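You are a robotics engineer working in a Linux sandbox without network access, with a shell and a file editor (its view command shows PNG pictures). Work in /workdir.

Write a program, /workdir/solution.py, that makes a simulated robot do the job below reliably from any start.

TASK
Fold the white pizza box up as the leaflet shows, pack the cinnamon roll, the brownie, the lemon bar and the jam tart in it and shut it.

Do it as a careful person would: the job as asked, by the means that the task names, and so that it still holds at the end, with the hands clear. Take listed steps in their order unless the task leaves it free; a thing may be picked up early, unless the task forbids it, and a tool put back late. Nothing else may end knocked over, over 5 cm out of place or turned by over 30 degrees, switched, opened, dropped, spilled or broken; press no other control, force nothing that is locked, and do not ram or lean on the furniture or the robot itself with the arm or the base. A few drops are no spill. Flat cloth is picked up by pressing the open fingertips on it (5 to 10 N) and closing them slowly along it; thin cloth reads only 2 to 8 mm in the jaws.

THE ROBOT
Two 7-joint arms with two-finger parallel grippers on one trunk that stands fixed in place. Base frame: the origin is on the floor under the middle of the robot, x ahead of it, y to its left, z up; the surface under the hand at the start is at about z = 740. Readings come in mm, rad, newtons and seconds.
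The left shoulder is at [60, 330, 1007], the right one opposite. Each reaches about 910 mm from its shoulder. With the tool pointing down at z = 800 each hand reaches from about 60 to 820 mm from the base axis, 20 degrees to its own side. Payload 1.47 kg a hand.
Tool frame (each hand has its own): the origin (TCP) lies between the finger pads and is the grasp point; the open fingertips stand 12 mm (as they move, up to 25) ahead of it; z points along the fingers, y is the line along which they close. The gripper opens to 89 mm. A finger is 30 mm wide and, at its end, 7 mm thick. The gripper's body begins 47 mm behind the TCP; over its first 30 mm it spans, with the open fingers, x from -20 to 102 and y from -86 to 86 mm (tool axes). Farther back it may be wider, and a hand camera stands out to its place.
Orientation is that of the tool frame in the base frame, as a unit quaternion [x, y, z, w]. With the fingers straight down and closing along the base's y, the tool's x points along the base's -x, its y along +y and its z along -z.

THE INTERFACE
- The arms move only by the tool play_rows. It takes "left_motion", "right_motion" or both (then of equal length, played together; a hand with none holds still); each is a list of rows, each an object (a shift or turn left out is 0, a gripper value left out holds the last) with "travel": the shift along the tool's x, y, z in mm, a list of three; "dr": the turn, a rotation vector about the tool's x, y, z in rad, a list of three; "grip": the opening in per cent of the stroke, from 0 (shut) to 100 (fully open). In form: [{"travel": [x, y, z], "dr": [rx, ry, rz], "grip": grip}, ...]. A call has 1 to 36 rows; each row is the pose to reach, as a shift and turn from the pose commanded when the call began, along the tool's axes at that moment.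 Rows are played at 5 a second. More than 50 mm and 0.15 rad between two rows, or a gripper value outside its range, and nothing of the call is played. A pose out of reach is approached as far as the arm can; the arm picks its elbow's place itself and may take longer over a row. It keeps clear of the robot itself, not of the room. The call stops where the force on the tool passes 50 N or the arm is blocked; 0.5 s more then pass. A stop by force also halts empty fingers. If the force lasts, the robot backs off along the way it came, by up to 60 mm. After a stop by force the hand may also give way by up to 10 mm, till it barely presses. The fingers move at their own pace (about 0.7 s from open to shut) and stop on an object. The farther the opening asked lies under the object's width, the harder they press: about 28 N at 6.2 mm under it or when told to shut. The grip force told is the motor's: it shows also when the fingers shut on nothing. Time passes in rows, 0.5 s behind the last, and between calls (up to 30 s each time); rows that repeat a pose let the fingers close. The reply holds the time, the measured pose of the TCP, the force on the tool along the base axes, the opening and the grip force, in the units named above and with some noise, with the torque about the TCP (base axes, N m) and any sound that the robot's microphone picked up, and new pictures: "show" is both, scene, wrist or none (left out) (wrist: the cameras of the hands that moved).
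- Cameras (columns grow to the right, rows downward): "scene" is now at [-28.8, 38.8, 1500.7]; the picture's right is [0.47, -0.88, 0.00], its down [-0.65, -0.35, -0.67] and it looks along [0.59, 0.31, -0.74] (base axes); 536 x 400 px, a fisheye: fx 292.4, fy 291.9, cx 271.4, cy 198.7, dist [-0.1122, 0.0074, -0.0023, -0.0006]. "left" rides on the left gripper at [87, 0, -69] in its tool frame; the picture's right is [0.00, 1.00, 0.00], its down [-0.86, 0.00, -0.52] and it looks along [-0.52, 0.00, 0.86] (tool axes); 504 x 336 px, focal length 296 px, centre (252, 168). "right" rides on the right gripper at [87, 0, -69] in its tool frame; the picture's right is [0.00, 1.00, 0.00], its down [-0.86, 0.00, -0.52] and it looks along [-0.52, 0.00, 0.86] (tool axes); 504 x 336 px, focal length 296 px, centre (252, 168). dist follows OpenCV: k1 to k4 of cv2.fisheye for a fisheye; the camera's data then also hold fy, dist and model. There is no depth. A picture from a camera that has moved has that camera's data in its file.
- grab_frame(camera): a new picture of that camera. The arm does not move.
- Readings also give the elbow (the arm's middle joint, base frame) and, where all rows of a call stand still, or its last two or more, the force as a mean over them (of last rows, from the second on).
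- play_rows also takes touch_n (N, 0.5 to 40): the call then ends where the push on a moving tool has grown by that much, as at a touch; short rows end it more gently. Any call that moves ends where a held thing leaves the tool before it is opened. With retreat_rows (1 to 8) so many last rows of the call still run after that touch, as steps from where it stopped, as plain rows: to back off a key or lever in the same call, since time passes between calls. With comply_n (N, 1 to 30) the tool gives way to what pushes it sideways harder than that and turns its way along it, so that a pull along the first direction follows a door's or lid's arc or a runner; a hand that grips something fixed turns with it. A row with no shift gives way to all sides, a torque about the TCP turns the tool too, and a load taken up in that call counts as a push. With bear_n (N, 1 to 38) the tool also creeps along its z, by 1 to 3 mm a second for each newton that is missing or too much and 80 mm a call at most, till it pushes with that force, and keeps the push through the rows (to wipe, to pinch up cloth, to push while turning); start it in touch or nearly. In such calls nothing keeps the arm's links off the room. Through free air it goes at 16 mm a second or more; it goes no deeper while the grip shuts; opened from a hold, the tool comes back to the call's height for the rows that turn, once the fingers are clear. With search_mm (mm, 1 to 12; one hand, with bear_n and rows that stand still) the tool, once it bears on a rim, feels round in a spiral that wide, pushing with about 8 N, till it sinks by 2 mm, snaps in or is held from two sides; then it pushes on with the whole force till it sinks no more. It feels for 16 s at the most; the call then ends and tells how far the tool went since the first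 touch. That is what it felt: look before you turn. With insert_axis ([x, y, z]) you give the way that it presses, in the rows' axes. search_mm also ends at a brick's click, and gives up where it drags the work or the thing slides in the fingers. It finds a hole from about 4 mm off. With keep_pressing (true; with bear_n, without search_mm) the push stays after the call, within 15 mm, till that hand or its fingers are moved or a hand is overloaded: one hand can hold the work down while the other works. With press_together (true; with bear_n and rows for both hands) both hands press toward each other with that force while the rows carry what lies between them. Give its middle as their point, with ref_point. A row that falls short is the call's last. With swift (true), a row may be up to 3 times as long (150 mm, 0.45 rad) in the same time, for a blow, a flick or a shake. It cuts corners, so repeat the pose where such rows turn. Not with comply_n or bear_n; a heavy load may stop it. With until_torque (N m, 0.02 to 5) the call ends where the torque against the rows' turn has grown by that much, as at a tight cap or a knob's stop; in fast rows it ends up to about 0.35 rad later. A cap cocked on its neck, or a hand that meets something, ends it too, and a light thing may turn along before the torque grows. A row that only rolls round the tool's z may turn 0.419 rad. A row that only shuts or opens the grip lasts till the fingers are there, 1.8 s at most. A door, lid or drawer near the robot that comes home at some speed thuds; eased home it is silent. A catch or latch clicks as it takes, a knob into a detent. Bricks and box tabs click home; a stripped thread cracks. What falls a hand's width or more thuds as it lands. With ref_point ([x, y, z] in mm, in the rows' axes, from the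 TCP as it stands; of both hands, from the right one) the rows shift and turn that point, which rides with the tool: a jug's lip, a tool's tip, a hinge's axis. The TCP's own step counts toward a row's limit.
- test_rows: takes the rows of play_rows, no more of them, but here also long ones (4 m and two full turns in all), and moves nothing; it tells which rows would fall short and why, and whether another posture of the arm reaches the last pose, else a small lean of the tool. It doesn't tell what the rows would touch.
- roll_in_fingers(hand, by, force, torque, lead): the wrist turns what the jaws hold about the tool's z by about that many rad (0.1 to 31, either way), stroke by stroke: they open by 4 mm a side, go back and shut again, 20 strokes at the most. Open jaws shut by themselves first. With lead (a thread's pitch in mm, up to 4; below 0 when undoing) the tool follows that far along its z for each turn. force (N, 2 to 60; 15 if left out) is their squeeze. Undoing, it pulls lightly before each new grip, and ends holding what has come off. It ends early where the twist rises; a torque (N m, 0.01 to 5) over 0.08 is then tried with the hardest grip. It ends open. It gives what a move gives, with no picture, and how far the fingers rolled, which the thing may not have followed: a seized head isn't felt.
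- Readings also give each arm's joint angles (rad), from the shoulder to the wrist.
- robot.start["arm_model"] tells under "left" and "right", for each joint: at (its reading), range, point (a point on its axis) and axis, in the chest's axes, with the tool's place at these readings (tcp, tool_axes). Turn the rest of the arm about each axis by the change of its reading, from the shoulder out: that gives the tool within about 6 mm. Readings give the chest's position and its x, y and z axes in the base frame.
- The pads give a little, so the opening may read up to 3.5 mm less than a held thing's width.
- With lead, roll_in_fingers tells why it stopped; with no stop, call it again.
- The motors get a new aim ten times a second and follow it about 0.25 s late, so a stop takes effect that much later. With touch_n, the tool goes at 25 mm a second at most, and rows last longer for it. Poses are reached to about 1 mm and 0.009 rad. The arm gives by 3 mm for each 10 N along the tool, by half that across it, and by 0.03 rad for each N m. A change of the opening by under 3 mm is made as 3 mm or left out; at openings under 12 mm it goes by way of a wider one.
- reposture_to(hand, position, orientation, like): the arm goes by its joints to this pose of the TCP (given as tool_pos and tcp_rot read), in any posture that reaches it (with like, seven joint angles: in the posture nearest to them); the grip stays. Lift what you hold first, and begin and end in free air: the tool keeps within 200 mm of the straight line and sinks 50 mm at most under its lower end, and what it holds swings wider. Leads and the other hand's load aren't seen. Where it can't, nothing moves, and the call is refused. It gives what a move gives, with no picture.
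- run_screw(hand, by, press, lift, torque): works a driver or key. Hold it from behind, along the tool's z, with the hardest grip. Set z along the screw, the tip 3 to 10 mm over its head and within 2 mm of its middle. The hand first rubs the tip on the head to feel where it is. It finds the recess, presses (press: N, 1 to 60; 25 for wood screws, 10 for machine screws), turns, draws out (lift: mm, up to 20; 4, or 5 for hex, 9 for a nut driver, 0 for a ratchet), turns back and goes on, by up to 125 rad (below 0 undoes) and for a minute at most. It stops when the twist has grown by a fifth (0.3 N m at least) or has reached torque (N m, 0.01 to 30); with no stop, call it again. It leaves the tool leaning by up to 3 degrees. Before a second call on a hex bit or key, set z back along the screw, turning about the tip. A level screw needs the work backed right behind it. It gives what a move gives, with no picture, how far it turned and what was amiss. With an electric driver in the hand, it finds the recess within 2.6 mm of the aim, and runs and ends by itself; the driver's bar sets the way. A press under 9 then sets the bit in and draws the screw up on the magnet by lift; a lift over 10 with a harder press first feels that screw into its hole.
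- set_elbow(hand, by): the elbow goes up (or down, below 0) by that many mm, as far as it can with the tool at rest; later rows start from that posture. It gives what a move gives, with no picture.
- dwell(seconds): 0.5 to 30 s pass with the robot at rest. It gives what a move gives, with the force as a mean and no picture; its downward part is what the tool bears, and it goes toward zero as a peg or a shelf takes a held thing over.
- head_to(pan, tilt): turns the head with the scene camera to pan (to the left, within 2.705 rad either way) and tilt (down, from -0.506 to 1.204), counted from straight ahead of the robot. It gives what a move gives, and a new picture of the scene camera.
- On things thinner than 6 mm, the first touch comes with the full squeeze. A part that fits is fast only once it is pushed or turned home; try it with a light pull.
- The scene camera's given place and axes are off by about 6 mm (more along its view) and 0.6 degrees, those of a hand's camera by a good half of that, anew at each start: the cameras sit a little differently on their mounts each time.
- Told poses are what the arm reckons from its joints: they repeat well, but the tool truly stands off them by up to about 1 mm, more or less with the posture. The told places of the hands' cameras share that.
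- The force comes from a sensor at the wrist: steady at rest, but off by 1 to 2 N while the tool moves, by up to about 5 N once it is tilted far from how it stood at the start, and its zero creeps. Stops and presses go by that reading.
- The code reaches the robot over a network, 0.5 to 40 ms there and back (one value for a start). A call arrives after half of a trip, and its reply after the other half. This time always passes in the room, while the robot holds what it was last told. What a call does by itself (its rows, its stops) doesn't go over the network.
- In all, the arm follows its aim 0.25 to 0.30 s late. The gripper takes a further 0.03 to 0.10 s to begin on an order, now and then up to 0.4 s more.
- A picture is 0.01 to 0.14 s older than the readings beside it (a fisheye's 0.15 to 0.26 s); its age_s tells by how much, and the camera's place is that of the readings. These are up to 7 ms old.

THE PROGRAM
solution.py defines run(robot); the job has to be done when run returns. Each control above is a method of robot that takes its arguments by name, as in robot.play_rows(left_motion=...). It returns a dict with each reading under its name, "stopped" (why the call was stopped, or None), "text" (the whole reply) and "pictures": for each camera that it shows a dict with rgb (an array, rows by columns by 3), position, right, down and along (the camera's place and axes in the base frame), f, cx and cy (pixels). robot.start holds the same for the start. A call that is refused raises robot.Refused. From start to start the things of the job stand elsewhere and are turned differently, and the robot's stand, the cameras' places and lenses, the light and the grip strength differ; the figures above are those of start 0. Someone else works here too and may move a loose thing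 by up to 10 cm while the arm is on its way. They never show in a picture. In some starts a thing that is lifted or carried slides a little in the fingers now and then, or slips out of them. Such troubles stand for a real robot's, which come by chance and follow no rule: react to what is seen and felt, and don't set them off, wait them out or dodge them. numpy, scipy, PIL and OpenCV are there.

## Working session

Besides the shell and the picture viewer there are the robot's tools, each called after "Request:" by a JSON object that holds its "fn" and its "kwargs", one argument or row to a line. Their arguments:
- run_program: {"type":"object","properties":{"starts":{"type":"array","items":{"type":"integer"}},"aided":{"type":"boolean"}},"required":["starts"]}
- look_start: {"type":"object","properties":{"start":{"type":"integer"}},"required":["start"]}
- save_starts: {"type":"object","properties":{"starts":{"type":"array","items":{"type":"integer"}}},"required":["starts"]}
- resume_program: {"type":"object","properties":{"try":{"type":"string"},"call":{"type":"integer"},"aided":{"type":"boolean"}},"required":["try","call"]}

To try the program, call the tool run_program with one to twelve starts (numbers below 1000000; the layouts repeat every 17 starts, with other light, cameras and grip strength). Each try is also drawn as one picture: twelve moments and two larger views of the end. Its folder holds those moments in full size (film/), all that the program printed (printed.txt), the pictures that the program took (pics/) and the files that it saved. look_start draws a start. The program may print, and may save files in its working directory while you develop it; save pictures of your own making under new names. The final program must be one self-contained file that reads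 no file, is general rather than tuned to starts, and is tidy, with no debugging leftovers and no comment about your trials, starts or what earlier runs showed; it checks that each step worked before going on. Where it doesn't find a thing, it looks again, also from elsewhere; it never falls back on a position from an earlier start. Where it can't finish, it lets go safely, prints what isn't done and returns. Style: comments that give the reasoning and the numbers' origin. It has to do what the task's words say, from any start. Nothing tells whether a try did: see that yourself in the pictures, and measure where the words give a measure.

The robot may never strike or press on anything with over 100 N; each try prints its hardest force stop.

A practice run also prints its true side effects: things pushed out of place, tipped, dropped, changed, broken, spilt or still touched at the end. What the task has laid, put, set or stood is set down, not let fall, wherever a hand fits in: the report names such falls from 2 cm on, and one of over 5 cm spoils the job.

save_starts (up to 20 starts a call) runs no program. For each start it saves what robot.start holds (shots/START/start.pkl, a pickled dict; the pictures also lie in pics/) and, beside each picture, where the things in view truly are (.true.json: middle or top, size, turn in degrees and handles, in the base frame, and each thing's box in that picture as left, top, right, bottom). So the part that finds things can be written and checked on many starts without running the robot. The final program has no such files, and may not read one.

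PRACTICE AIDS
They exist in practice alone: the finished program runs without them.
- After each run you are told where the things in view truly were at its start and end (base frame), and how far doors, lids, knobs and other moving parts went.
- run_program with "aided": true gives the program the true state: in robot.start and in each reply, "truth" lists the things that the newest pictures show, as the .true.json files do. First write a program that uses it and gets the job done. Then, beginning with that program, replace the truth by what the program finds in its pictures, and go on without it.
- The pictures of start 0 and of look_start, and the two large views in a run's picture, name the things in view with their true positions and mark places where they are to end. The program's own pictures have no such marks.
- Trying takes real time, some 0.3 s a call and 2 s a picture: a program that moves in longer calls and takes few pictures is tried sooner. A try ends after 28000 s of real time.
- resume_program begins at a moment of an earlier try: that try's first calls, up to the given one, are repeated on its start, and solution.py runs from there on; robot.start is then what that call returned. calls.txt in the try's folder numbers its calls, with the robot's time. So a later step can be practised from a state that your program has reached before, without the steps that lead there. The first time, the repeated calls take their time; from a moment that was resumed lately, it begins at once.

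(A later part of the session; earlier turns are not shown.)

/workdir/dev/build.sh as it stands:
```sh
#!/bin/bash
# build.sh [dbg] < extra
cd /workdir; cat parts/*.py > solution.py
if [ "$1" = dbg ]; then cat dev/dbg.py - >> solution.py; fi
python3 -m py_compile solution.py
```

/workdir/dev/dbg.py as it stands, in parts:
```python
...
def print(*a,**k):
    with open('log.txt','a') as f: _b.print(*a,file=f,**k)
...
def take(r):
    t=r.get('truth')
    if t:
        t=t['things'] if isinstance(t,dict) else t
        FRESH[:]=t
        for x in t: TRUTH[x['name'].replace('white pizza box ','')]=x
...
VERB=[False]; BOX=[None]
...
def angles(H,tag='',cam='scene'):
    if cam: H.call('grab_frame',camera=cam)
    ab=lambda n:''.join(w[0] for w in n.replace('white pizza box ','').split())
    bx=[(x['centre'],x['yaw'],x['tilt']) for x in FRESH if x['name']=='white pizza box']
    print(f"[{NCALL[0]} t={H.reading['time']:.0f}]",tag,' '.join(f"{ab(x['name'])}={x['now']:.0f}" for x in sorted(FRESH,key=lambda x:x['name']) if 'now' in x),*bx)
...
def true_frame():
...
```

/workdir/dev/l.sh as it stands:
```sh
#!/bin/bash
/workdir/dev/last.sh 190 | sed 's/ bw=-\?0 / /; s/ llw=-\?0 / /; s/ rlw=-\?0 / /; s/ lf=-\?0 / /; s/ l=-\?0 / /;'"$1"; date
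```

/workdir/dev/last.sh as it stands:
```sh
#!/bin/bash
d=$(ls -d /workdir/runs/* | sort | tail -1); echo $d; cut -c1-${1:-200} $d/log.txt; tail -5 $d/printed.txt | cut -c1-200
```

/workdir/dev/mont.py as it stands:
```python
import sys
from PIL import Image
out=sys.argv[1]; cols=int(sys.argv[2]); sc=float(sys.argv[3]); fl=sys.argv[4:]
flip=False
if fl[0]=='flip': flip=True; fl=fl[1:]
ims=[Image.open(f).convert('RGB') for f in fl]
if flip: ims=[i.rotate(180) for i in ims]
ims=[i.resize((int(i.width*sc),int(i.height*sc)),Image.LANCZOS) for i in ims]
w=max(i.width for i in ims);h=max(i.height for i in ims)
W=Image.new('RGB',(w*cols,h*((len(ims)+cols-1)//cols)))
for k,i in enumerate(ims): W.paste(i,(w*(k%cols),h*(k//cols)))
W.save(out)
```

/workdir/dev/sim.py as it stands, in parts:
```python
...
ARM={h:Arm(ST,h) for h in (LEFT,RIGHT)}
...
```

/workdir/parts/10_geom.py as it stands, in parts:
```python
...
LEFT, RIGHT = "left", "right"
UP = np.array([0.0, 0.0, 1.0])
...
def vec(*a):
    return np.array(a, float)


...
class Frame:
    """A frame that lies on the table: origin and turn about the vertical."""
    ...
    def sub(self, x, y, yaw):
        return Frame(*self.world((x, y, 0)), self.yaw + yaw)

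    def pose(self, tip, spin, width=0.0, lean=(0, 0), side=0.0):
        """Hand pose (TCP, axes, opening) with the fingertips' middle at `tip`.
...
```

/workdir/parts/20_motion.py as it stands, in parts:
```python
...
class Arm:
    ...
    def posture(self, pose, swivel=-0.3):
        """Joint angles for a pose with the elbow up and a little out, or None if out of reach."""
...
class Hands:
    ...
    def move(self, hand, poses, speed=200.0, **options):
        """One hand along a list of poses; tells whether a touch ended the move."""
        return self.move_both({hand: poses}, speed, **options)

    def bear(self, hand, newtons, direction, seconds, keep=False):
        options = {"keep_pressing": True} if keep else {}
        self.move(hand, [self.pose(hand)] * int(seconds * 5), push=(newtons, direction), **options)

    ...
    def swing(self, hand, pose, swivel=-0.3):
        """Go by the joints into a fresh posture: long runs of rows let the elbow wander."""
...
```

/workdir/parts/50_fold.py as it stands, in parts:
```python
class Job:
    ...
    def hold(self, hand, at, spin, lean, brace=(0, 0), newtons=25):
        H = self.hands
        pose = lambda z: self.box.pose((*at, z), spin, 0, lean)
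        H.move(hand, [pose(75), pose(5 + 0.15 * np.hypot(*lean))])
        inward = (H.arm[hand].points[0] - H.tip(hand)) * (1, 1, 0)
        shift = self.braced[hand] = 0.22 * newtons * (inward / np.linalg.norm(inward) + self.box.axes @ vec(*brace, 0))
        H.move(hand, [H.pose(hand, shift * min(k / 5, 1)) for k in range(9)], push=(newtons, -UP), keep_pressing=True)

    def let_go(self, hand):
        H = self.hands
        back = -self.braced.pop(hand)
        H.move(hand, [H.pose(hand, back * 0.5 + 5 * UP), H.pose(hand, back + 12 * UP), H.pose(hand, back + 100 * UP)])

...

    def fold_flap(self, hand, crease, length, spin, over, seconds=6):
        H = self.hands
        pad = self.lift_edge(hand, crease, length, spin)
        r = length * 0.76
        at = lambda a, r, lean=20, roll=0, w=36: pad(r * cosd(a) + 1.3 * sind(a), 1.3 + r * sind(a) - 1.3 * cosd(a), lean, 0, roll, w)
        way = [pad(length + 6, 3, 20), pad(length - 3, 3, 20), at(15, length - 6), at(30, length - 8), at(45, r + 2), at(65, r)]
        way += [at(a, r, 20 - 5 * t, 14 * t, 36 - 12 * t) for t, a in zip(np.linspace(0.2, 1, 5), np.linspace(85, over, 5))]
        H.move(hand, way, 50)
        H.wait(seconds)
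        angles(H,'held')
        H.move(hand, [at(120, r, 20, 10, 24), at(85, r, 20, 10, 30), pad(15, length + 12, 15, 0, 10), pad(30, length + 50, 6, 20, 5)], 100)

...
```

```bash
cd /workdir; dev/l.sh
```

```text
/workdir/runs/024_start2
     1 run:373 t=167 gap 19 l tip [ 0.5 53.5  2.8] F [-1.   4.3 25.4] w 0.0 g 20 r tip [  1.7 -67.9  23. ] F [0.7 1.  5.4] w 42.4 g 2 
[1 t=167] 120 fw=91 iw=37 lbe=81 lfe=92 ls=91 rbe=80 rs=92 wt=98 ([438.0, 134.0, 741.0], 3.0, 0)
   !! 2 run:375 stopped in row 3 (right hand): the held thing left the tool; the commanded pose is now the measured one
     2 run:375 t=169 gap 31 l tip [ 0.5 53.5  2.8] F [-1.3  4.2 25.7] w 0.0 g 20 r tip [  2.4 -74.7  13.8] F [ 1.3 -0.4 -0.4] w 25.6 g 3 STOP
     3 run:375 t=170 gap 31 l tip [ 0.5 53.4  2.8] F [-1.1  4.2 25.5] w 0.0 g 20 r tip [  2.  -74.8  13. ] F [1.2 0.7 4.2] w 25.2 g 2 
[3 t=170] 150 fw=90 iw=57 lbe=81 lfe=90 ls=91 rbe=80 rfe=90 rs=91 wt=98 ([438.0, 134.0, 741.0], 3.0, 0)
     4 run:377 t=172 gap 36 l tip [ 0.5 53.3  2.8] F [-1.   3.9 25.3] w 0.0 g 20 r tip [  2.1 -77.7  13.2] F [1.  2.3 4.9] w 20.4 g 22 
[4 t=172] 180 fw=89 iw=76 lbe=81 lfe=90 ls=89 rbe=80 rfe=90 rs=89 wt=87 ([438.0, 134.0, 741.0], 3.0, 0)
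     5 run:379 t=173 gap 34 l tip [ 0.5 53.   2.8] F [-1.2  3.4 25.3] w 0.0 g 20 r tip [ -0.4 -79.5  10.7] F [ 2.3  5.1 -0.4] w 26.4 g 3 
[5 t=173] open fw=89 iw=72 lbe=81 lfe=90 ls=89 rbe=80 rfe=90 rs=89 wt=90 ([438.0, 134.0, 741.0], 3.0, 0)
     6 run:381 t=175 gap 51 l tip [ 0.6 52.6  2.7] F [-1.1  2.9 25.1] w 0.0 g 21 r tip [  0.1 -83.5  79.9] F [-0.1 -0.1 -0.1] w 25.6 g 0 
[6 t=175] out fw=52 iw=39 lbe=81 lfe=84 ls=86 rbe=80 rfe=82 rs=83 wt=55 ([438.0, 133.0, 741.0], 3.0, 0)
[6 t=175] out fw=52 iw=39 lbe=81 lfe=84 ls=86 rbe=80 rfe=82 rs=83 wt=55 ([438.0, 133.0, 741.0], 3.0, 0)
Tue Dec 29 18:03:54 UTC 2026
```

```bash
cd /workdir; tail -14 runs/024_start2/calls.txt
dev/build.sh dbg <<'E'
def run(robot):
    take(robot.start); J=Job(robot); H=J.hands; VERB[0]=True
    B=J.box=BOX[0]=Frame(437,135,740,3); H.asked[LEFT]=0; H.asked[RIGHT]=40; J.braced[LEFT]=vec(-4,-3,0)
    crease = B.sub(0, -86.6, -90); hand=RIGHT
    inner = lambda s, z, w=0, lean=0: crease.pose((-s, 0, z), -90, w, (lean, 0), -w / 2)
    def mid(s,z,w,lean):
        p=crease.pose((-s,0,z),-90,18,(lean,0)); return p[0],p[1],w
    H.aim={RIGHT:inner(32,53,40)}
    H.move(hand, [inner(36, 42, 42), inner(38, 28, 44), inner(36, 18, 41), inner(30, 9, 35,-3), inner(24, 6, 29,-5)], 30)
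    angles(H,'150','right')
    H.move(hand, [mid(8, 7, 0,-5)]*5, 30)
    angles(H,'sq','right')
    for l,s,z in ((0,7,8),(5,5,9),(10,4,10),(5,3,10),(0,3,10)):
        H.move(hand, [mid(s, z, 0,l)]*2, 30)
        angles(H,f'lean{l}','right')
    H.move(hand, [inner(16, 10, 26, 0)])
    angles(H,'open','right')
    H.move(hand, [inner(16, 80, 26, 0)], 100)
    angles(H,'out','right')
    angles(H,'out')
E
```

```text
85 162.5 s grab_frame
86 164.9 s play_rows
87 167.4 s play_rows
88 167.4 s grab_frame
89 169.2 s play_rows
90 170.0 s play_rows
91 170.0 s grab_frame
92 172.0 s play_rows
93 172.0 s grab_frame
94 173.3 s play_rows
95 173.4 s grab_frame
96 174.8 s play_rows
97 174.8 s grab_frame
98 174.8 s grab_frame
```

Request:
{"fn": "resume_program", "kwargs": {
  "try": "runs/022_start2",
  "call": 86,
  "aided": true
}}

```text
start 2: the program ran to its end; ended at 179 s after 19 calls; force stops 0; side effects: bakebox is still touched; picture: runs/025_start2/film.png
truly, at the start (base frame, mm): white pizza box middle [435.0, 121.0, 741.0], turned 8.0 degrees; cinnamon roll middle [687.0, -223.0, 758.0], turned -152.0 degrees; white pizza box inside top [434.0, 122.0, 743.0], turned 8.0 degrees; brownie middle [582.0, -182.0, 755.0], turned -147.0 degrees; lemon bar middle [646.0, -148.0, 755.0], turned -156.0 degrees; jam tart middle [623.0, -257.0, 754.0], turned -152.0 degrees; white pizza box front wall middle [450.0, 12.0, 741.0], turned to -0.0 degrees (shut 90.0, open 0.0); white pizza box right side middle [539.0, 135.0, 741.0], turned to 0.0 degrees (shut 90.0, open 0.0); white pizza box wall top middle [453.0, -15.0, 741.0], turned to -0.0 degrees (shut 90.0, open 0.0); white pizza box right front ear middle [554.0, 24.0, 741.0], turned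 to -0.0 degrees (shut 90.0, open 0.0); white pizza box left side middle [330.0, 106.0, 741.0], turned to 0.0 degrees (shut 90.0, open 0.0); white pizza box inner wall middle [457.0, -41.0, 741.0], turned to 0.0 degrees (shut 90.0, open 0.0); white pizza box left front ear middle [346.0, -5.0, 741.0], turned to -0.0 degrees (shut 90.0, open 0.0); white pizza box back wall middle [420.0, 230.0, 741.0], turned to -0.0 degrees (shut 90.0, open 0.0); white pizza box right back ear middle [524.0, 244.0, 741.0], turned to 0.0 degrees (shut 90.0, open 0.0); white pizza box left back ear middle [316.0, 215.0, 741.0], turned to 0.0 degrees (shut 90.0, open 0.0)
truly, at the end (base frame, mm): white pizza box middle [438.0, 134.0, 741.0], turned 3.0 degrees; white pizza box inside top [438.0, 136.0, 743.0], turned 3.0 degrees; brownie middle [582.0, -182.0, 755.0], turned -147.0 degrees; lemon bar middle [646.0, -148.0, 755.0], turned -156.0 degrees; jam tart middle [623.0, -257.0, 754.0], turned -152.0 degrees; white pizza box wall top middle [443.0, 51.0, 790.0], turned to 70.0 degrees (shut 90.0, open 0.0); white pizza box back wall middle [432.0, 244.0, 741.0], turned to 0.0 degrees (shut 90.0, open 0.0); white pizza box left back ear middle [377.0, 218.0, 766.0], turned to 81.3 degrees (shut 90.0, open 0.0); white pizza box right back ear middle [489.0, 225.0, 766.0], turned to 79.6 degrees (shut 90.0, open 0.0); white pizza box inner wall middle [442.0, 56.0, 768.0], turned to 105.5 degrees (shut 90.0, open 0.0); white pizza box front wall middle [443.0, 48.0, 765.0], turned to 89.5 degrees (shut 90.0, open 0.0); white pizza box left front ear middle [390.0, 48.0, 766.0], turned to 89.6 degrees (shut 90.0, open 0.0); white pizza box right front ear middle [496.0, 54.0, 766.0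], turned to 89.6 degrees (shut 90.0, open 0.0); white pizza box left side middle [356.0, 130.0, 765.0], turned to 88.2 degrees (shut 90.0, open 0.0); white pizza box right side middle [520.0, 139.0, 765.0], turned to 88.2 degrees (shut 90.0, open 0.0); white pizza box lid middle [426.0, 349.0, 742.0], turned to -0.0 degrees (shut 90.0, open 0.0)
truly, parts that move: white pizza box front wall turns from 90 (shut) to 0 (open) degrees: -0 at the start, -0 to 92 on the way, 89.5 at the end; white pizza box right side turns from 90 (shut) to 0 (open) degrees: 0 at the start, 0 to 90.9 on the way, 88.2 at the end; white pizza box wall top turns from 90 (shut) to 0 (open) degrees: -0 at the start, -0 to 97.8 on the way, 70 at the end; white pizza box right front ear turns from 90 (shut) to 0 (open) degrees: -0 at the start, -0 to 109.1 on the way, 89.6 at the end; white pizza box left side turns from 90 (shut) to 0 (open) degrees: 0 at the start, 0 to 90.5 on the way, 88.2 at the end; white pizza box inner wall turns from 90 (shut) to 0 (open) degrees: 0 at the start, 0 to 105.5 on the way, 105.5 at the end; white pizza box left front ear turns from 90 (shut) to 0 (open) degrees: -0 at the start, -0 to 109.1 on the way, 89.6 at the end; white pizza box back wall turns from 90 (shut) to 0 (open) degrees: -0 at the start, -0 to -0 on the way, 0 at the end
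```

```bash
cd /workdir; dev/l.sh
```

```text
/workdir/runs/025_start2
     1 run:375 t=168 gap 21 l tip [ 0.5 53.5  2.8] F [-0.8  4.2 25.1] w 0.0 g 20 r tip [  2.4 -73.3  15.3] F [-2.  -1.1  9.6] w 32.9 g 13 
[1 t=168] 150 fw=91 iw=58 lbe=81 lfe=91 ls=90 rbe=80 rfe=90 rs=91 wt=98 ([438.0, 134.0, 741.0], 3.0, 0)
     2 run:377 t=170 gap 29 l tip [ 0.5 53.5  2.8] F [-0.5  4.3 24.7] w 0.0 g 20 r tip [  2.6 -76.4  16.7] F [-5.6 -6.6 16.8] w 23.6 g 26 
[2 t=170] sq fw=91 iw=64 lbe=81 lfe=92 ls=90 rbe=80 rfe=92 rs=91 wt=93 ([438.0, 134.0, 741.0], 3.0, 0)
     3 run:380 t=171 gap 37 l tip [ 0.5 53.5  2.8] F [-0.6  4.5 25. ] w 0.0 g 20 r tip [  2.7 -78.3  17. ] F [-3.  -4.6 14. ] w 18.4 g 24 
[3 t=171] lean0 fw=89 iw=82 lbe=81 lfe=90 ls=89 rbe=80 rfe=90 rs=89 wt=83 ([438.0, 134.0, 741.0], 3.0, 0)
     4 run:380 t=173 gap 47 l tip [ 0.5 53.5  2.8] F [-0.8  4.5 25.1] w 0.0 g 21 r tip [  2.8 -80.2  16.9] F [-2.1 -3.5 11.2] w 15.1 g 23 
[4 t=173] lean5 fw=89 iw=95 lbe=81 lfe=90 ls=88 rbe=80 rfe=90 rs=88 wt=75 ([438.0, 134.0, 741.0], 3.0, 0)
     5 run:380 t=174 gap 53 l tip [ 0.5 53.5  2.8] F [-0.9  4.4 25.2] w 0.0 g 21 r tip [  2.8 -80.5  17. ] F [-1.1 -0.4  9.9] w 13.9 g 20 
[5 t=174] lean10 fw=89 iw=102 lbe=81 lfe=90 ls=88 rbe=80 rfe=90 rs=88 wt=71 ([438.0, 134.0, 741.0], 3.0, 0)
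     6 run:380 t=175 gap 49 l tip [ 0.5 53.5  2.8] F [-0.9  4.4 25.4] w 0.0 g 21 r tip [  3.  -80.9  16.6] F [-0.8 -1.9  8.8] w 13.2 g 19 
[6 t=175] lean5 fw=89 iw=102 lbe=81 lfe=90 ls=88 rbe=80 rfe=90 rs=88 wt=72 ([438.0, 134.0, 741.0], 3.0, 0)
     7 run:380 t=176 gap 42 l tip [ 0.6 53.5  2.8] F [-0.8  4.2 25.1] w 0.0 g 21 r tip [  3.  -80.9  16.2] F [-1.  -0.6  8.6] w 13.2 g 19 
[7 t=176] lean0 fw=89 iw=102 lbe=81 lfe=90 ls=88 rbe=80 rfe=90 rs=88 wt=71 ([438.0, 134.0, 741.0], 3.0, 0)
     8 run:382 t=177 gap 39 l tip [ 0.6 53.4  2.8] F [-1.   4.  25.5] w 0.0 g 21 r tip [  1.2 -84.2  10.5] F [-0.1 -0.7  0.2] w 25.6 g 0 
[8 t=177] open fw=90 iw=106 lbe=81 lfe=90 ls=88 rbe=80 rfe=90 rs=88 wt=70 ([438.0, 134.0, 741.0], 3.0, 0)
     9 run:384 t=178 gap 52 l tip [ 0.6 53.4  2.8] F [-0.9  4.1 25.3] w 0.0 g 21 r tip [  0.  -83.5  79.6] F [-0.1 -0.3 -0.1] w 25.6 g 0 
[9 t=178] out fw=90 iw=106 lbe=81 lfe=90 ls=88 rbe=80 rfe=90 rs=88 wt=70 ([438.0, 134.0, 741.0], 3.0, 0)
[9 t=178] out fw=90 iw=106 lbe=81 lfe=90 ls=88 rbe=80 rfe=90 rs=88 wt=70 ([438.0, 134.0, 741.0], 3.0, 0)
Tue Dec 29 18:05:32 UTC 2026
```

```bash
cd /workdir; P=runs/025_start2/pics; ls $P | grep png; tail -8 runs/025_start2/calls.txt; python3 dev/mont.py dev/a.png 2 1.4 $(ls $P/*right.png | tail -4)
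```

```text
114_right.png
116_right.png
119_right.png
121_right.png
123_right.png
125_right.png
127_right.png
129_right.png
131_right.png
132_scene.png
98 174.7 s grab_frame
99 175.7 s play_rows
100 175.7 s grab_frame
101 177.1 s play_rows
102 177.1 s grab_frame
103 178.5 s play_rows
104 178.5 s grab_frame
105 178.5 s grab_frame
```

View /workdir/dev/a.png

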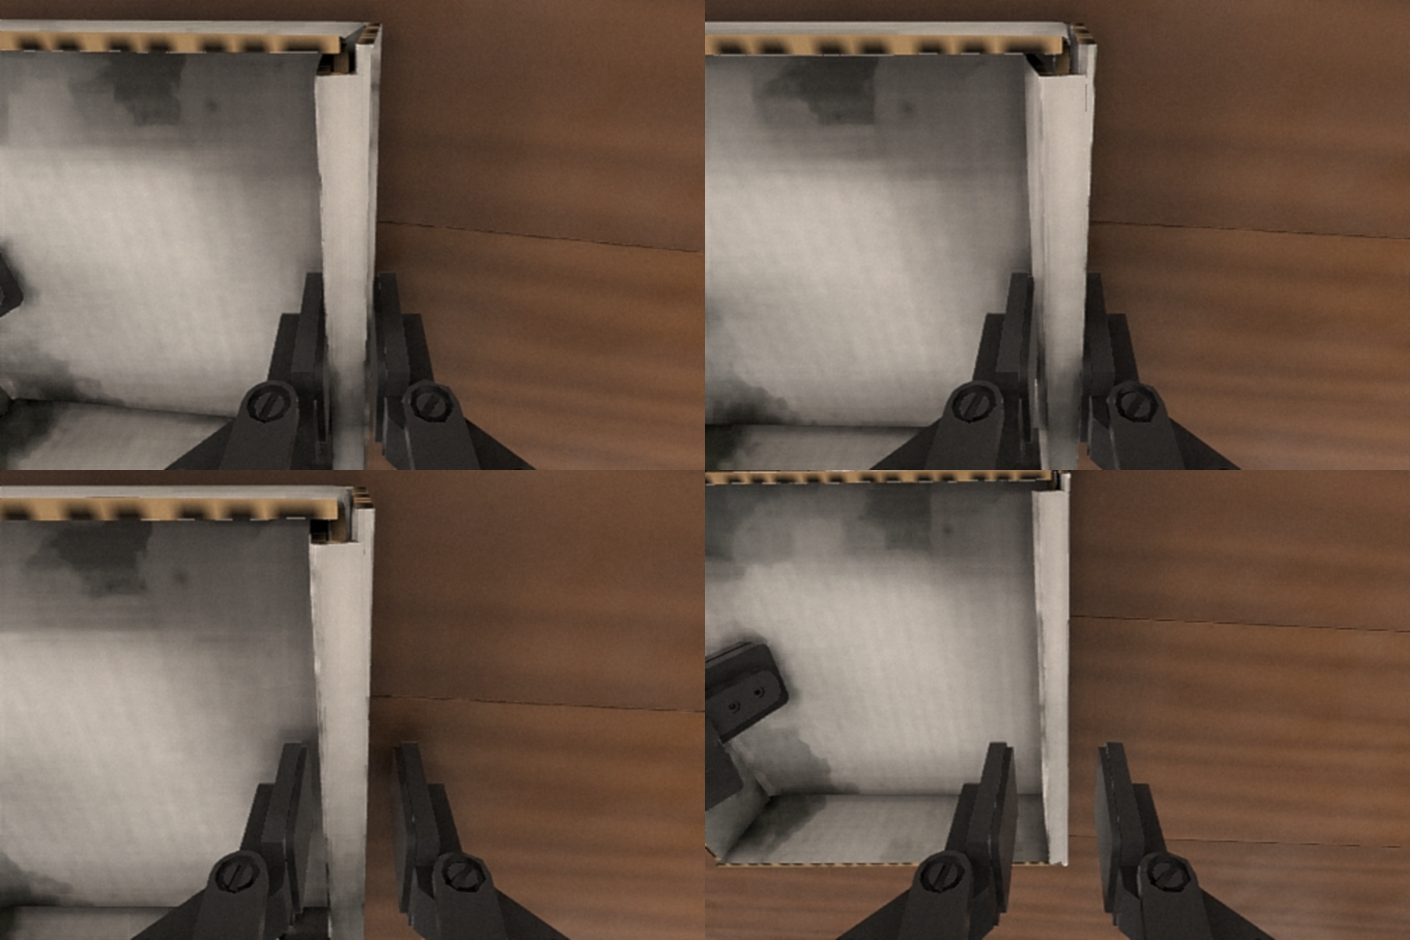

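```bash
cd /workdir; dev/build.sh dbg <<'E'
def run(robot):
    take(robot.start); J=Job(robot); H=J.hands; VERB[0]=True
    B=J.box=BOX[0]=Frame(438,134,740,3); H.asked[LEFT]=0; H.asked[RIGHT]=26; J.braced[LEFT]=vec(-4,-3,0)
    crease = B.sub(0, -86.6, -90); hand=RIGHT
    P=lambda s,z,w=0,spin=-90,lean=0: crease.pose((-s,0,z),spin,w,(lean,0))
    H.move(hand,[P(4,75),P(4,55)])
    for n in (8,15,25,35):
        H.bear(hand,n,-UP,1.4); angles(H,f'press{n}','right')
    H.move(hand,[H.pose(hand,30*UP)])
    angles(H,'out','right')
    H.move(hand,[P(30,80),P(30,7),P(20,6)])
    H.move(hand,[P(6,6)],20); angles(H,'push','right')
    H.move(hand,[P(-2,6)],20); angles(H,'push','right')
    H.move(hand,[P(25,8),P(25,80)]); angles(H,'out','right')
    H.move(hand,[P(4,75),P(4,55)])
    for n in (8,15,25,35):
        H.bear(hand,n,-UP,1.4); angles(H,f'press{n}','right')
    H.move(hand,[H.pose(hand,30*UP)])
    angles(H,'out','right')
E
```

```text
(no output)
```

Request:
{"fn": "resume_program", "kwargs": {
  "try": "runs/025_start2",
  "call": 103,
  "aided": true
}}

```text
start 2: the program crashed; ended at 191 s after 13 calls; force stops 1, the hardest at 50 N; side effects: bakebox is still touched; picture: runs/026_start2/film.png
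truly, at the start (base frame, mm): white pizza box middle [435.0, 121.0, 741.0], turned 8.0 degrees; cinnamon roll middle [687.0, -223.0, 758.0], turned -152.0 degrees; white pizza box inside top [434.0, 122.0, 743.0], turned 8.0 degrees; brownie middle [582.0, -182.0, 755.0], turned -147.0 degrees; lemon bar middle [646.0, -148.0, 755.0], turned -156.0 degrees; jam tart middle [623.0, -257.0, 754.0], turned -152.0 degrees; white pizza box front wall middle [450.0, 12.0, 741.0], turned to -0.0 degrees (shut 90.0, open 0.0); white pizza box right side middle [539.0, 135.0, 741.0], turned to 0.0 degrees (shut 90.0, open 0.0); white pizza box wall top middle [453.0, -15.0, 741.0], turned to -0.0 degrees (shut 90.0, open 0.0); white pizza box right front ear middle [554.0, 24.0, 741.0], turned to -0.0 degrees (shut 90.0, open 0.0); white pizza box left side middle [330.0, 106.0, 741.0], turned to 0.0 degrees (shut 90.0, open 0.0); white pizza box inner wall middle [457.0, -41.0, 741.0], turned to 0.0 degrees (shut 90.0, open 0.0); white pizza box left front ear middle [346.0, -5.0, 741.0], turned to -0.0 degrees (shut 90.0, open 0.0); white pizza box back wall middle [420.0, 230.0, 741.0], turned to -0.0 degrees (shut 90.0, open 0.0); white pizza box right back ear middle [524.0, 244.0, 741.0], turned to 0.0 degrees (shut 90.0, open 0.0); white pizza box left back ear middle [316.0, 215.0, 741.0], turned to 0.0 degrees (shut 90.0, open 0.0)
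truly, at the end (base frame, mm): white pizza box middle [438.0, 127.0, 741.0], turned 3.0 degrees; white pizza box inside top [438.0, 128.0, 743.0], turned 3.0 degrees; white pizza box inner wall middle [443.0, 48.0, 768.0], turned to 105.9 degrees (shut 90.0, open 0.0); white pizza box front wall middle [443.0, 40.0, 765.0], turned to 89.5 degrees (shut 90.0, open 0.0); white pizza box wall top middle [443.0, 43.0, 790.0], turned to 70.0 degrees (shut 90.0, open 0.0); white pizza box back wall middle [432.0, 237.0, 742.0], turned to 0.0 degrees (shut 90.0, open 0.0); white pizza box left front ear middle [390.0, 40.0, 766.0], turned to 89.6 degrees (shut 90.0, open 0.0); white pizza box right front ear middle [496.0, 46.0, 766.0], turned to 89.6 degrees (shut 90.0, open 0.0); white pizza box left back ear middle [377.0, 210.0, 766.0], turned to 81.2 degrees (shut 90.0, open 0.0); white pizza box right back ear middle [489.0, 218.0, 766.0], turned to 79.5 degrees (shut 90.0, open 0.0); white pizza box left side middle [356.0, 122.0, 765.0], turned to 88.3 degrees (shut 90.0, open 0.0); white pizza box right side middle [520.0, 131.0, 765.0], turned to 88.3 degrees (shut 90.0, open 0.0); white pizza box lid middle [426.0, 341.0, 742.0], turned to -0.0 degrees (shut 90.0, open 0.0); white pizza box left lid wing middle [330.0, 339.0, 742.0], turned to 0.0 degrees (shut 90.0, open 0.0); white pizza box lid flap middle [420.0, 442.0, 741.0], turned to 0.0 degrees (shut 90.0, open 0.0); leaflet middle [720.0, 259.0, 873.0], turned -77.0 degrees
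truly, parts that move: white pizza box front wall turns from 90 (shut) to 0 (open) degrees: -0 at the start, -0 to 92 on the way, 89.5 at the end; white pizza box right side turns from 90 (shut) to 0 (open) degrees: 0 at the start, 0 to 90.9 on the way, 88.3 at the end; white pizza box wall top turns from 90 (shut) to 0 (open) degrees: -0 at the start, -0 to 97.8 on the way, 70 at the end; white pizza box right front ear turns from 90 (shut) to 0 (open) degrees: -0 at the start, -0 to 109.1 on the way, 89.6 at the end; white pizza box left side turns from 90 (shut) to 0 (open) degrees: 0 at the start, 0 to 90.5 on the way, 88.3 at the end; white pizza box inner wall turns from 90 (shut) to 0 (open) degrees: 0 at the start, 0 to 106.5 on the way, 105.9 at the end; white pizza box left front ear turns from 90 (shut) to 0 (open) degrees: -0 at the start, -0 to 109.1 on the way, 89.6 at the end; white pizza box back wall turns from 90 (shut) to 0 (open) degrees: -0 at the start, -0 to -0 on the way, 0 at the end
Traceback (most recent call last):
  File "solution.py", line 378, in run
    H.move(hand,[P(6,6)],20); angles(H,'push','right')
    ~~~~~~^^^^^^^^^^^^^^^^^^
  File "solution.py", line 190, in move
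    return self.move_both({hand: poses}, speed, **options)
           ~~~~~~~~~~~~~~^^^^^^^^^^^^^^^^^^^^^^^^^^^^^^^^^
  File "solution.py", line 184, in move_both
    raise Trouble(stopped)
<run_path>.Trouble: stopped in row 4 (left hand): the force on the tool passed its limit at 50 N (the readings are from after the stop); the commanded pose is now the measured one
```

```bash
cd /workdir; dev/l.sh
```

```text
/workdir/runs/026_start2
     1 run:372 t=180 gap 55 l tip [-0.3 54.4  2.8] F [-0.8  3.9 25.1] w 0.0 g 20 r tip [ -0.5 -83.3  54.9] F [-0.1 -0.3  0. ] w 0.0 g 23 
     2 run:374 t=182 gap 53 l tip [-0.3 54.4  2.8] F [-0.6  3.7 25. ] w 0.0 g 20 r tip [  0.7 -82.4  52.7] F [-1.4 -2.3  8.3] w 0.0 g 23 
[2 t=182] press8 fw=90 iw=105 lbe=81 lfe=90 ls=88 rbe=80 rfe=90 rs=88 wt=70 ([438.0, 134.0, 741.0], 3.0, 0)
     3 run:374 t=184 gap 53 l tip [-0.3 54.4  2.8] F [-0.2  3.8 24.7] w 0.0 g 21 r tip [  0.8 -82.3  52.5] F [-3.8 -4.6 14. ] w 0.0 g 23 
[3 t=184] press15 fw=90 iw=105 lbe=81 lfe=90 ls=88 rbe=80 rfe=90 rs=88 wt=70 ([438.0, 134.0, 741.0], 3.0, 0)
     4 run:374 t=186 gap 53 l tip [-0.3 54.4  2.8] F [ 0.1  3.9 24.2] w 0.0 g 21 r tip [  0.6 -81.5  52.6] F [-8.6 -7.1 25. ] w 0.0 g 22 
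[4 t=186] press25 fw=91 iw=106 lbe=81 lfe=91 ls=88 rbe=80 rfe=91 rs=88 wt=69 ([438.0, 134.0, 741.0], 3.0, 0)
     5 run:374 t=188 gap 53 l tip [-0.3 54.4  2.9] F [ 0.6  3.9 23.7] w 0.0 g 20 r tip [  0.6 -81.4  52.5] F [-12.8 -10.6  34.5] w 0.0 g 23 
[5 t=188] press35 fw=91 iw=106 lbe=81 lfe=91 ls=88 rbe=80 rfe=91 rs=88 wt=69 ([438.0, 134.0, 741.0], 3.0, 0)
     6 run:375 t=188 gap 57 l tip [-0.2 54.5  2.8] F [-0.4  3.9 24.7] w 0.0 g 21 r tip [ -0.3 -82.9  62.6] F [ 0.3 -0.2 -0.2] w 0.0 g 22 
[6 t=188] out fw=89 iw=105 lbe=81 lfe=90 ls=88 rbe=80 rfe=90 rs=88 wt=70 ([438.0, 134.0, 741.0], 3.0, 0)
     7 run:377 t=190 gap 28 l tip [-0.2 54.3  2.8] F [-0.4  3.3 24.9] w 0.0 g 20 r tip [  0.1 -61.5   8.4] F [0.3 6.1 0.9] w 0.0 g 22 
     8 run:378 t=191 gap 31 l tip [-0.9 49.4  4. ] F [-1.1  0.3  2.3] w 0.0 g 20 r tip [ -0.5 -67.8   9.2] F [-0.1 -0.1 -0.1] w 0.0 g 23 STOP
    return self.move_both({hand: poses}, speed, **options)
           ~~~~~~~~~~~~~~^^^^^^^^^^^^^^^^^^^^^^^^^^^^^^^^^
  File "solution.py", line 184, in move_both
    raise Trouble(stopped)
<run_path>.Trouble: stopped in row 4 (left hand): the force on the tool passed its limit at 50 N (the readings are from after the stop); the commanded pose is now the measured one
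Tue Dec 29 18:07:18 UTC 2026
```

```bash
cd /workdir; dev/build.sh dbg <<'E'
def run(robot):
    take(robot.start); J=Job(robot); H=J.hands; VERB[0]=True
    B=J.box=BOX[0]=Frame(438,134,740,3); H.asked[LEFT]=0; H.asked[RIGHT]=26; J.braced[LEFT]=vec(-4,-3,0)
    crease = B.sub(0, -86.6, -90); hand=RIGHT
    P=lambda s,z,w=0,spin=-90,lean=0: crease.pose((-s,0,z),spin,w,(lean,0))
    def mid(s,z,w,lean):
        p=crease.pose((-s,0,z),-90,12,(lean,0)); return p[0],p[1],w
    H.move(hand,[P(3,60,26),P(3,7,26)],80)
    H.move(hand, [mid(3, 7, 0,0)]*5, 30); angles(H,'sq','right')
    for l,s,z in ((0,0,7),(-4,1,7),(-8,2,6),(0,3,7)):
        H.move(hand, [mid(s, z, 0,l)]*2, 30)
        angles(H,f'lean{l}','right')
    H.move(hand,[P(3,7,26)]); angles(H,'open','right')
    H.move(hand,[P(3,75,26),P(4,75),P(4,55)])
    for n in (8,20):
        H.bear(hand,n,-UP,1.4); angles(H,f'press{n}','right')
    H.move(hand,[H.pose(hand,30*UP)])
    angles(H,'out','right')
E
```

```text
(no output)
```

Request:
{"fn": "resume_program", "kwargs": {
  "try": "runs/025_start2",
  "call": 103,
  "aided": true
}}

```text
start 2: the program ran to its end; ended at 194 s after 20 calls; force stops 0; side effects: bakebox is still touched; picture: runs/027_start2/film.png
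truly, at the start (base frame, mm): white pizza box middle [435.0, 121.0, 741.0], turned 8.0 degrees; cinnamon roll middle [687.0, -223.0, 758.0], turned -152.0 degrees; white pizza box inside top [434.0, 122.0, 743.0], turned 8.0 degrees; brownie middle [582.0, -182.0, 755.0], turned -147.0 degrees; lemon bar middle [646.0, -148.0, 755.0], turned -156.0 degrees; jam tart middle [623.0, -257.0, 754.0], turned -152.0 degrees; white pizza box front wall middle [450.0, 12.0, 741.0], turned to -0.0 degrees (shut 90.0, open 0.0); white pizza box right side middle [539.0, 135.0, 741.0], turned to 0.0 degrees (shut 90.0, open 0.0); white pizza box wall top middle [453.0, -15.0, 741.0], turned to -0.0 degrees (shut 90.0, open 0.0); white pizza box right front ear middle [554.0, 24.0, 741.0], turned to -0.0 degrees (shut 90.0, open 0.0); white pizza box left side middle [330.0, 106.0, 741.0], turned to 0.0 degrees (shut 90.0, open 0.0); white pizza box inner wall middle [457.0, -41.0, 741.0], turned to 0.0 degrees (shut 90.0, open 0.0); white pizza box left front ear middle [346.0, -5.0, 741.0], turned to -0.0 degrees (shut 90.0, open 0.0); white pizza box back wall middle [420.0, 230.0, 741.0], turned to -0.0 degrees (shut 90.0, open 0.0); white pizza box right back ear middle [524.0, 244.0, 741.0], turned to 0.0 degrees (shut 90.0, open 0.0); white pizza box left back ear middle [316.0, 215.0, 741.0], turned to 0.0 degrees (shut 90.0, open 0.0)
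truly, at the end (base frame, mm): white pizza box middle [438.0, 133.0, 741.0], turned 3.0 degrees; white pizza box inside top [438.0, 135.0, 743.0], turned 3.0 degrees; brownie middle [582.0, -182.0, 755.0], turned -147.0 degrees; jam tart middle [623.0, -257.0, 754.0], turned -152.0 degrees; white pizza box wall top middle [443.0, 50.0, 789.0], turned to 85.2 degrees (shut 90.0, open 0.0); white pizza box back wall middle [432.0, 243.0, 741.0], turned to 0.0 degrees (shut 90.0, open 0.0); white pizza box left back ear middle [378.0, 217.0, 765.0], turned to 81.3 degrees (shut 90.0, open 0.0); white pizza box right back ear middle [489.0, 224.0, 765.0], turned to 79.6 degrees (shut 90.0, open 0.0); white pizza box inner wall middle [443.0, 53.0, 766.0], turned to 93.9 degrees (shut 90.0, open 0.0); white pizza box front wall middle [444.0, 46.0, 765.0], turned to 89.4 degrees (shut 90.0, open 0.0); white pizza box right front ear middle [496.0, 53.0, 766.0], turned to 89.6 degrees (shut 90.0, open 0.0); white pizza box left side middle [357.0, 128.0, 765.0], turned to 89.0 degrees (shut 90.0, open 0.0); white pizza box right side middle [520.0, 138.0, 765.0], turned to 89.0 degrees (shut 90.0, open 0.0); white pizza box lid middle [426.0, 348.0, 741.0], turned to -0.0 degrees (shut 90.0, open 0.0); white pizza box left lid wing middle [330.0, 345.0, 742.0], turned to 0.0 degrees (shut 90.0, open 0.0); white pizza box lid flap middle [420.0, 448.0, 741.0], turned to 0.0 degrees (shut 90.0, open 0.0)
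truly, parts that move: white pizza box front wall turns from 90 (shut) to 0 (open) degrees: -0 at the start, -0 to 90.6 on the way, 89.4 at the end; white pizza box right side turns from 90 (shut) to 0 (open) degrees: 0 at the start, 0 to 89 on the way, 89 at the end; white pizza box wall top turns from 90 (shut) to 0 (open) degrees: -0 at the start, -0 to 85.2 on the way, 85.2 at the end; white pizza box right front ear turns from 90 (shut) to 0 (open) degrees: -0 at the start, -0 to 90.6 on the way, 89.6 at the end; white pizza box left side turns from 90 (shut) to 0 (open) degrees: 0 at the start, 0 to 89 on the way, 89 at the end; white pizza box inner wall turns from 90 (shut) to 0 (open) degrees: 0 at the start, 0 to 110.2 on the way, 93.9 at the end; white pizza box left front ear turns from 90 (shut) to 0 (open) degrees: -0 at the start, -0 to -0 on the way, -0 at the end; white pizza box back wall turns from 90 (shut) to 0 (open) degrees: -0 at the start, -0 to 0.2 on the way, 0 at the end
```

```bash
cd /workdir; dev/l.sh
```

```text
/workdir/runs/027_start2
     1 run:374 t=180 gap 41 l tip [-0.3 54.4  2.8] F [-0.9  3.8 25.6] w 0.0 g 20 r tip [ -0.3 -84.    6.9] F [ 0.1 -0.2  0. ] w 25.6 g 0 
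     2 run:375 t=182 gap 45 l tip [-0.3 53.3  2.8] F [-0.6  2.6 24.7] w 0.0 g 20 r tip [ -0.  -82.9   7.5] F [-1.5  1.7  0.1] w 9.2 g 28 
[2 t=182] sq fw=90 iw=110 lbe=81 ls=88 rbe=80 rfe=90 rs=88 wt=70 ([438.0, 133.0, 741.0], 3.0, 0)
     3 run:377 t=183 gap 44 l tip [-0.2 53.2  2.8] F [-0.5  2.2 24.7] w 0.0 g 20 r tip [  0.1 -83.1   7.5] F [-1.   6.3 -0.2] w 9.2 g 28 
[3 t=183] lean0 fw=90 iw=110 lbe=81 ls=88 rbe=80 rfe=90 rs=88 wt=70 ([438.0, 133.0, 741.0], 3.0, 0)
     4 run:377 t=184 gap 43 l tip [-0.1 53.   2.9] F [-0.   1.6 24.2] w 0.0 g 20 r tip [  0.3 -83.4   7.9] F [-2.   2.3  0.1] w 10.0 g 28 
[4 t=184] lean-4 fw=90 iw=109 lbe=81 ls=88 rbe=80 rfe=90 rs=88 wt=71 ([438.0, 133.0, 742.0], 3.0, 0)
     5 run:377 t=185 gap 38 l tip [ 0.1 52.9  2.9] F [ 0.3  1.8 24. ] w 0.0 g 20 r tip [  0.7 -84.8   7.4] F [-4.3 -2.4  2.5] w 12.4 g 28 
[5 t=185] lean-8 fw=91 iw=104 lbe=81 ls=88 rbe=80 rfe=90 rs=88 wt=76 ([438.0, 133.0, 742.0], 3.0, 0)
     6 run:377 t=186 gap 44 l tip [ 0.1 52.9  2.8] F [-0.1  1.6 24.2] w 0.0 g 21 r tip [  0.7 -83.3   7. ] F [0.4 1.2 0. ] w 9.2 g 28 
[6 t=186] lean0 fw=90 iw=106 lbe=81 ls=89 rbe=80 rfe=90 rs=89 wt=74 ([438.0, 133.0, 741.0], 3.0, 0)
     7 run:379 t=187 gap 38 l tip [ 0.1 52.8  2.8] F [ 0.2  1.6 24.3] w 0.0 g 20 r tip [ -0.6 -83.8   7.2] F [-0.1 -0.2 -0.2] w 26.4 g 0 
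[7 t=187] open fw=90 iw=104 lbe=81 ls=88 rbe=80 rfe=90 rs=88 wt=75 ([438.0, 133.0, 741.0], 3.0, 0)
     8 run:380 t=189 gap 54 l tip [ 0.1 52.8  2.8] F [ 0.1  1.5 24.5] w 0.0 g 20 r tip [  0.6 -82.6  55.4] F [-0.  -0.2 -0.1] w 0.0 g 21 
   !! 9 run:382 heard: click, click
     9 run:382 t=191 gap 53 l tip [ 0.1 52.8  2.8] F [ 0.3  1.6 23.9] w 0.0 g 20 r tip [  0.5 -81.5  51.9] F [-2.4 -1.3  7.3] w 0.0 g 22 
[9 t=191] press8 fw=90 iw=98 lbe=81 ls=89 rbe=80 rfe=91 rs=89 wt=81 ([438.0, 133.0, 741.0], 3.0, 0)
     10 run:382 t=193 gap 52 l tip [ 0.1 52.8  2.9] F [ 0.9  1.6 23.5] w 0.0 g 20 r tip [  0.4 -81.2  51.3] F [-7.7 -6.  20.5] w 0.0 g 22 
[10 t=193] press20 fw=91 iw=94 lbe=81 ls=89 rbe=80 rfe=91 rs=89 wt=85 ([438.0, 133.0, 741.0], 3.0, 0)
     11 run:383 t=194 gap 57 l tip [ 0.2 52.8  2.8] F [ 0.5  1.5 23.8] w 0.0 g 21 r tip [  0.  -82.9  69.9] F [-0.1 -0.1  0. ] w 0.0 g 21 
[11 t=194] out fw=89 iw=94 lbe=81 ls=89 rbe=80 rfe=90 rs=89 wt=85 ([438.0, 133.0, 741.0], 3.0, 0)
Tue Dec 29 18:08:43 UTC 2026
```

```bash
cd /workdir; tail -3 runs/027_start2/calls.txt; cat dev/sim.py; python3 - <<'E'
import pickle,sys
exec(open('/workdir/dev/sim.py').read())
for lean in (0,10,20,30,40,50):
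    best=0
    for d in range(650,900,5):
        b=np.radians(62); F=Frame(60+d*np.cos(b),-330+d*np.sin(b),740,62)
        q=ARM[RIGHT].posture(F.pose((0,0,3),-180-62,0,(-lean,0)))
        if q is not None: best=d; bq=q
    print(lean,best,bq)
print(ARM[RIGHT].limits)
E
```

```text
121 192.8 s grab_frame
122 193.6 s play_rows
123 193.6 s grab_frame
# offline geometry checks
import pickle,glob
for _f in ('10_geom','20_motion'): exec(open(f'/workdir/parts/{_f}.py').read())
_s=open('/workdir/dev/dbg.py').read(); exec(_s[_s.index('def balls'):_s.index('def take')])
np.set_printoptions(precision=1, suppress=True, linewidth=170)
ST=pickle.load(open('/workdir/shots/2/start.pkl','rb'))
ARM={h:Arm(ST,h) for h in (LEFT,RIGHT)}
def pairgap(pl,pr,sl=-.3,sr=-.3,v=True):
    ql=ARM[LEFT].posture(pl,sl); qr=ARM[RIGHT].posture(pr,sr)
    if ql is None or qr is None:
        if v: print('unreachable',ql,qr)
        return -99
    g=gap(balls(ARM[LEFT],ql,pl[2]),balls(ARM[RIGHT],qr,pr[2]))
    if v: print('gap %.0f'%g[0],g[1].round(),'L',ql,'R',qr)
    return g[0]
def boxpts(lo,hi,s=4):
    g=np.stack(np.meshgrid(*[np.linspace(a,b,max(2,int(abs(b-a)/s)+1)) for a,b in zip(lo,hi)]),-1).reshape(-1,3)
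    return g[(np.isclose(g,lo)|np.isclose(g,hi)).any(1)]
def grip_points(pose):
    p,R,w=pose; t=finger_reach(w); out={}
    for n,sy in (('f+',1),('f-',-1)):
        f=np.vstack([boxpts((-15,w/2,t-6),(15,w/2+6,t),3),boxpts((-15,w/2,t-40),(15,w/2+13,t-6),3)])
        out[n]=f*(1,sy,1)
        k=np.vstack([boxpts((-15,w/2+5,t-60),(15,w/2+30,t-42)),boxpts((-15,30,t-70),(15,50+w*.4,t-57))])
        out['k'+n[1]]=k*(1,sy,1)
    out['body']=np.vstack([boxpts((-30,-53,-140),(30,53,-47),6),boxpts((-55,-15,-125),(-30,15,-80),6)])
    out['cam']=np.vstack([boxpts((72,-22,-100),(105,22,-55),6),boxpts((30,-15,-125),(90,15,-100),6)])
    return {n:p+a@R.T for n,a in out.items()}
def panels(B,**a):
    """name -> (origin, axes, lo, hi) boxes; angles in degrees"""
    g=lambda n:a.get(n,0); out={}
    def hinge(par,pt,axis,ang):
        R0,t0=par; S=turn(axis,ang); pt=vec(*pt,1.3); return R0@S, R0@(pt-S@pt)+t0
    root=(B.axes,B.origin)
    def add(n,T,u,v): out[n]=(T[1],T[0],vec(min(u),min(v),0),vec(max(u),max(v),2.6))
    add('base',root,(-81.4,81.4),(-86.6,86.6))
    for s,n in ((-1,'l'),(1,'r')):
        T=hinge(root,(s*81.4,0),(0,-s,0),g(n+'s')); add(n+'s',T,(s*81.4,s*129),(-83.3,83.3))
        add(n+'fe',hinge(T,(0,-83.3),(-1,0,0),g(n+'fe')),(s*84,s*127),(-83.3,-141.5))
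        add(n+'be',hinge(T,(0,83.3),(1,0,0),g(n+'be')),(s*84,s*127),(83.3,137))
    T=hinge(root,(0,-86.6),(-1,0,0),g('fw')); add('fw',T,(-83,83),(-86.6,-133.6))
    T=hinge(T,(0,-133.6),(-1,0,0),g('wt')); add('wt',T,(-80,80),(-133.6,-140.5))
    T=hinge(T,(0,-140.5),(-1,0,0),g('iw')); add('iw',T,(-78,78),(-140.5,-186))
    T=hinge(root,(0,86.6),(1,0,0),g('bw')); add('bw',T,(-82,82),(86.6,133.3))
    T=hinge(T,(0,133.3),(1,0,0),g('l')); add('l',T,(-77,77),(133.3,297))
    add('lf',hinge(T,(0,297),(1,0,0),g('lf')),(-70,70),(297,336))
    for s,n in ((-1,'l'),(1,'r')): add(n+'lw',hinge(T,(s*76.5,0),(0,-s,0),g(n+'lw')),(s*76.5,s*116),(155,285))
    return out
def clearance(pose,P,lim=12,v=True,skip=('base',)):
    res=[]
    for gn,pts in grip_points(pose).items():
        z=pts[:,2].min()-740
        if z<lim and gn[0]!='f': res.append((z,gn,'table'))
        for n,(o,R,lo,hi) in P.items():
            if n in skip: continue
            q=(pts-o)@R; d=np.linalg.norm(np.maximum(np.maximum(lo-q,q-hi),0),axis=1).min()
            if d<lim: res.append((d,gn,n))
    res.sort()
    if v: print('   ',' '.join(f'{g}/{n}={d:.0f}' for d,g,n in res))
    return res
0 725 [ 1.1  1.4 -0.3  0.4  0.3  1.3  1. ]
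10 770 [ 1.2  1.4 -0.3  0.5  0.3  1.1  1. ]
20 810 [ 1.2  1.4 -0.3  0.6  0.3  0.9  1. ]
30 845 [ 1.2  1.4 -0.3  0.5  0.4  0.7  1. ]
40 870 [ 1.2  1.5 -0.3  0.6  0.4  0.4  0.9]
50 885 [ 1.2  1.5 -0.3  0.6  0.5  0.2  0.8]
[[-3.1  3.1]
 [-2.   2.1]
 [-3.1  3.1]
 [-0.1  3.2]
 [-3.1  3.1]
 [-1.7  3.1]
 [-3.1  3.1]]
```

```bash
cd /workdir; python3 - <<'E'
s=open('parts/50_fold.py').read()
s=s.replace("def fold_flap(self, hand, crease, length, spin, over, seconds=6):","def fold_flap(self, hand, crease, length, spin, over, seconds=6, roll=14):")
s=s.replace("20 - 5 * t, 14 * t, 36","20 - 5 * t, roll * t, 36")
s=s.replace("[at(120, r, 20, 10, 24), at(85, r, 20, 10, 30), pad(15, length + 12, 15, 0, 10), pad(30, length + 50, 6, 20, 5)]","[at(125, r, 20, roll * .7, 24), at(90, r, 20, roll * .7, 30), pad(15, length + 12, 15, 0, roll * .7), pad(30, length + 50, 6, roll * 1.4, roll * .35)]")
open('parts/50_fold.py','w').write(s)
E
dev/build.sh dbg <<'E'
def run(robot):
    take(robot.start); J=Job(robot); H=J.hands
    def loc(cam='scene'):
        angles(H,cam=cam); J.box=BOX[0]=true_frame() or J.box; return J.box
    B=J.box=BOX[0]=Frame(438,133,740,3); H.asked[LEFT]=0; H.asked[RIGHT]=0; J.braced[LEFT]=vec(-4,-3,0)
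    H.move(RIGHT,[H.pose(RIGHT,50*UP)])
    J.let_go(LEFT); B=loc()
    H.swing(LEFT,B.pose((40,215,90),190,0,(20,20))); J.hold(LEFT,(40,215),190,(20,20),(-1,0))
    cr=B.sub(-76.5,200,180)
    H.swing(RIGHT,cr.pose((50,30,120),-90,36,(6,0)))
    J.fold_flap(RIGHT,cr,39.5,-90,160,7)
    J.let_go(LEFT); B=loc()
    cr=B.sub(76.5,225,0)
    H.swing(LEFT,cr.pose((50,60,120),270,36,(6,0)))
    H.swing(RIGHT,B.pose((-15,195,100),-180,0,(-8,-28)),-.7); J.hold(RIGHT,(-15,195),-180,(-8,-28),(1,0))
    B=loc(); cr=B.sub(76.5,225,0)
    J.fold_flap(LEFT,cr,39.5,270,160,7)
    J.let_go(RIGHT); B=loc()
    cr=B.sub(0,297,90)
    H.swing(LEFT,cr.pose((50,0,120),90,36,(6,0)))
    J.hold(RIGHT,(0,185),-180,(0,-28),(0,1))
    B=loc(); cr=B.sub(0,297,90)
    J.fold_flap(LEFT,cr,39,90,178,9,0)
    J.let_go(RIGHT); B=loc()
E
```

```text
(no output)
```

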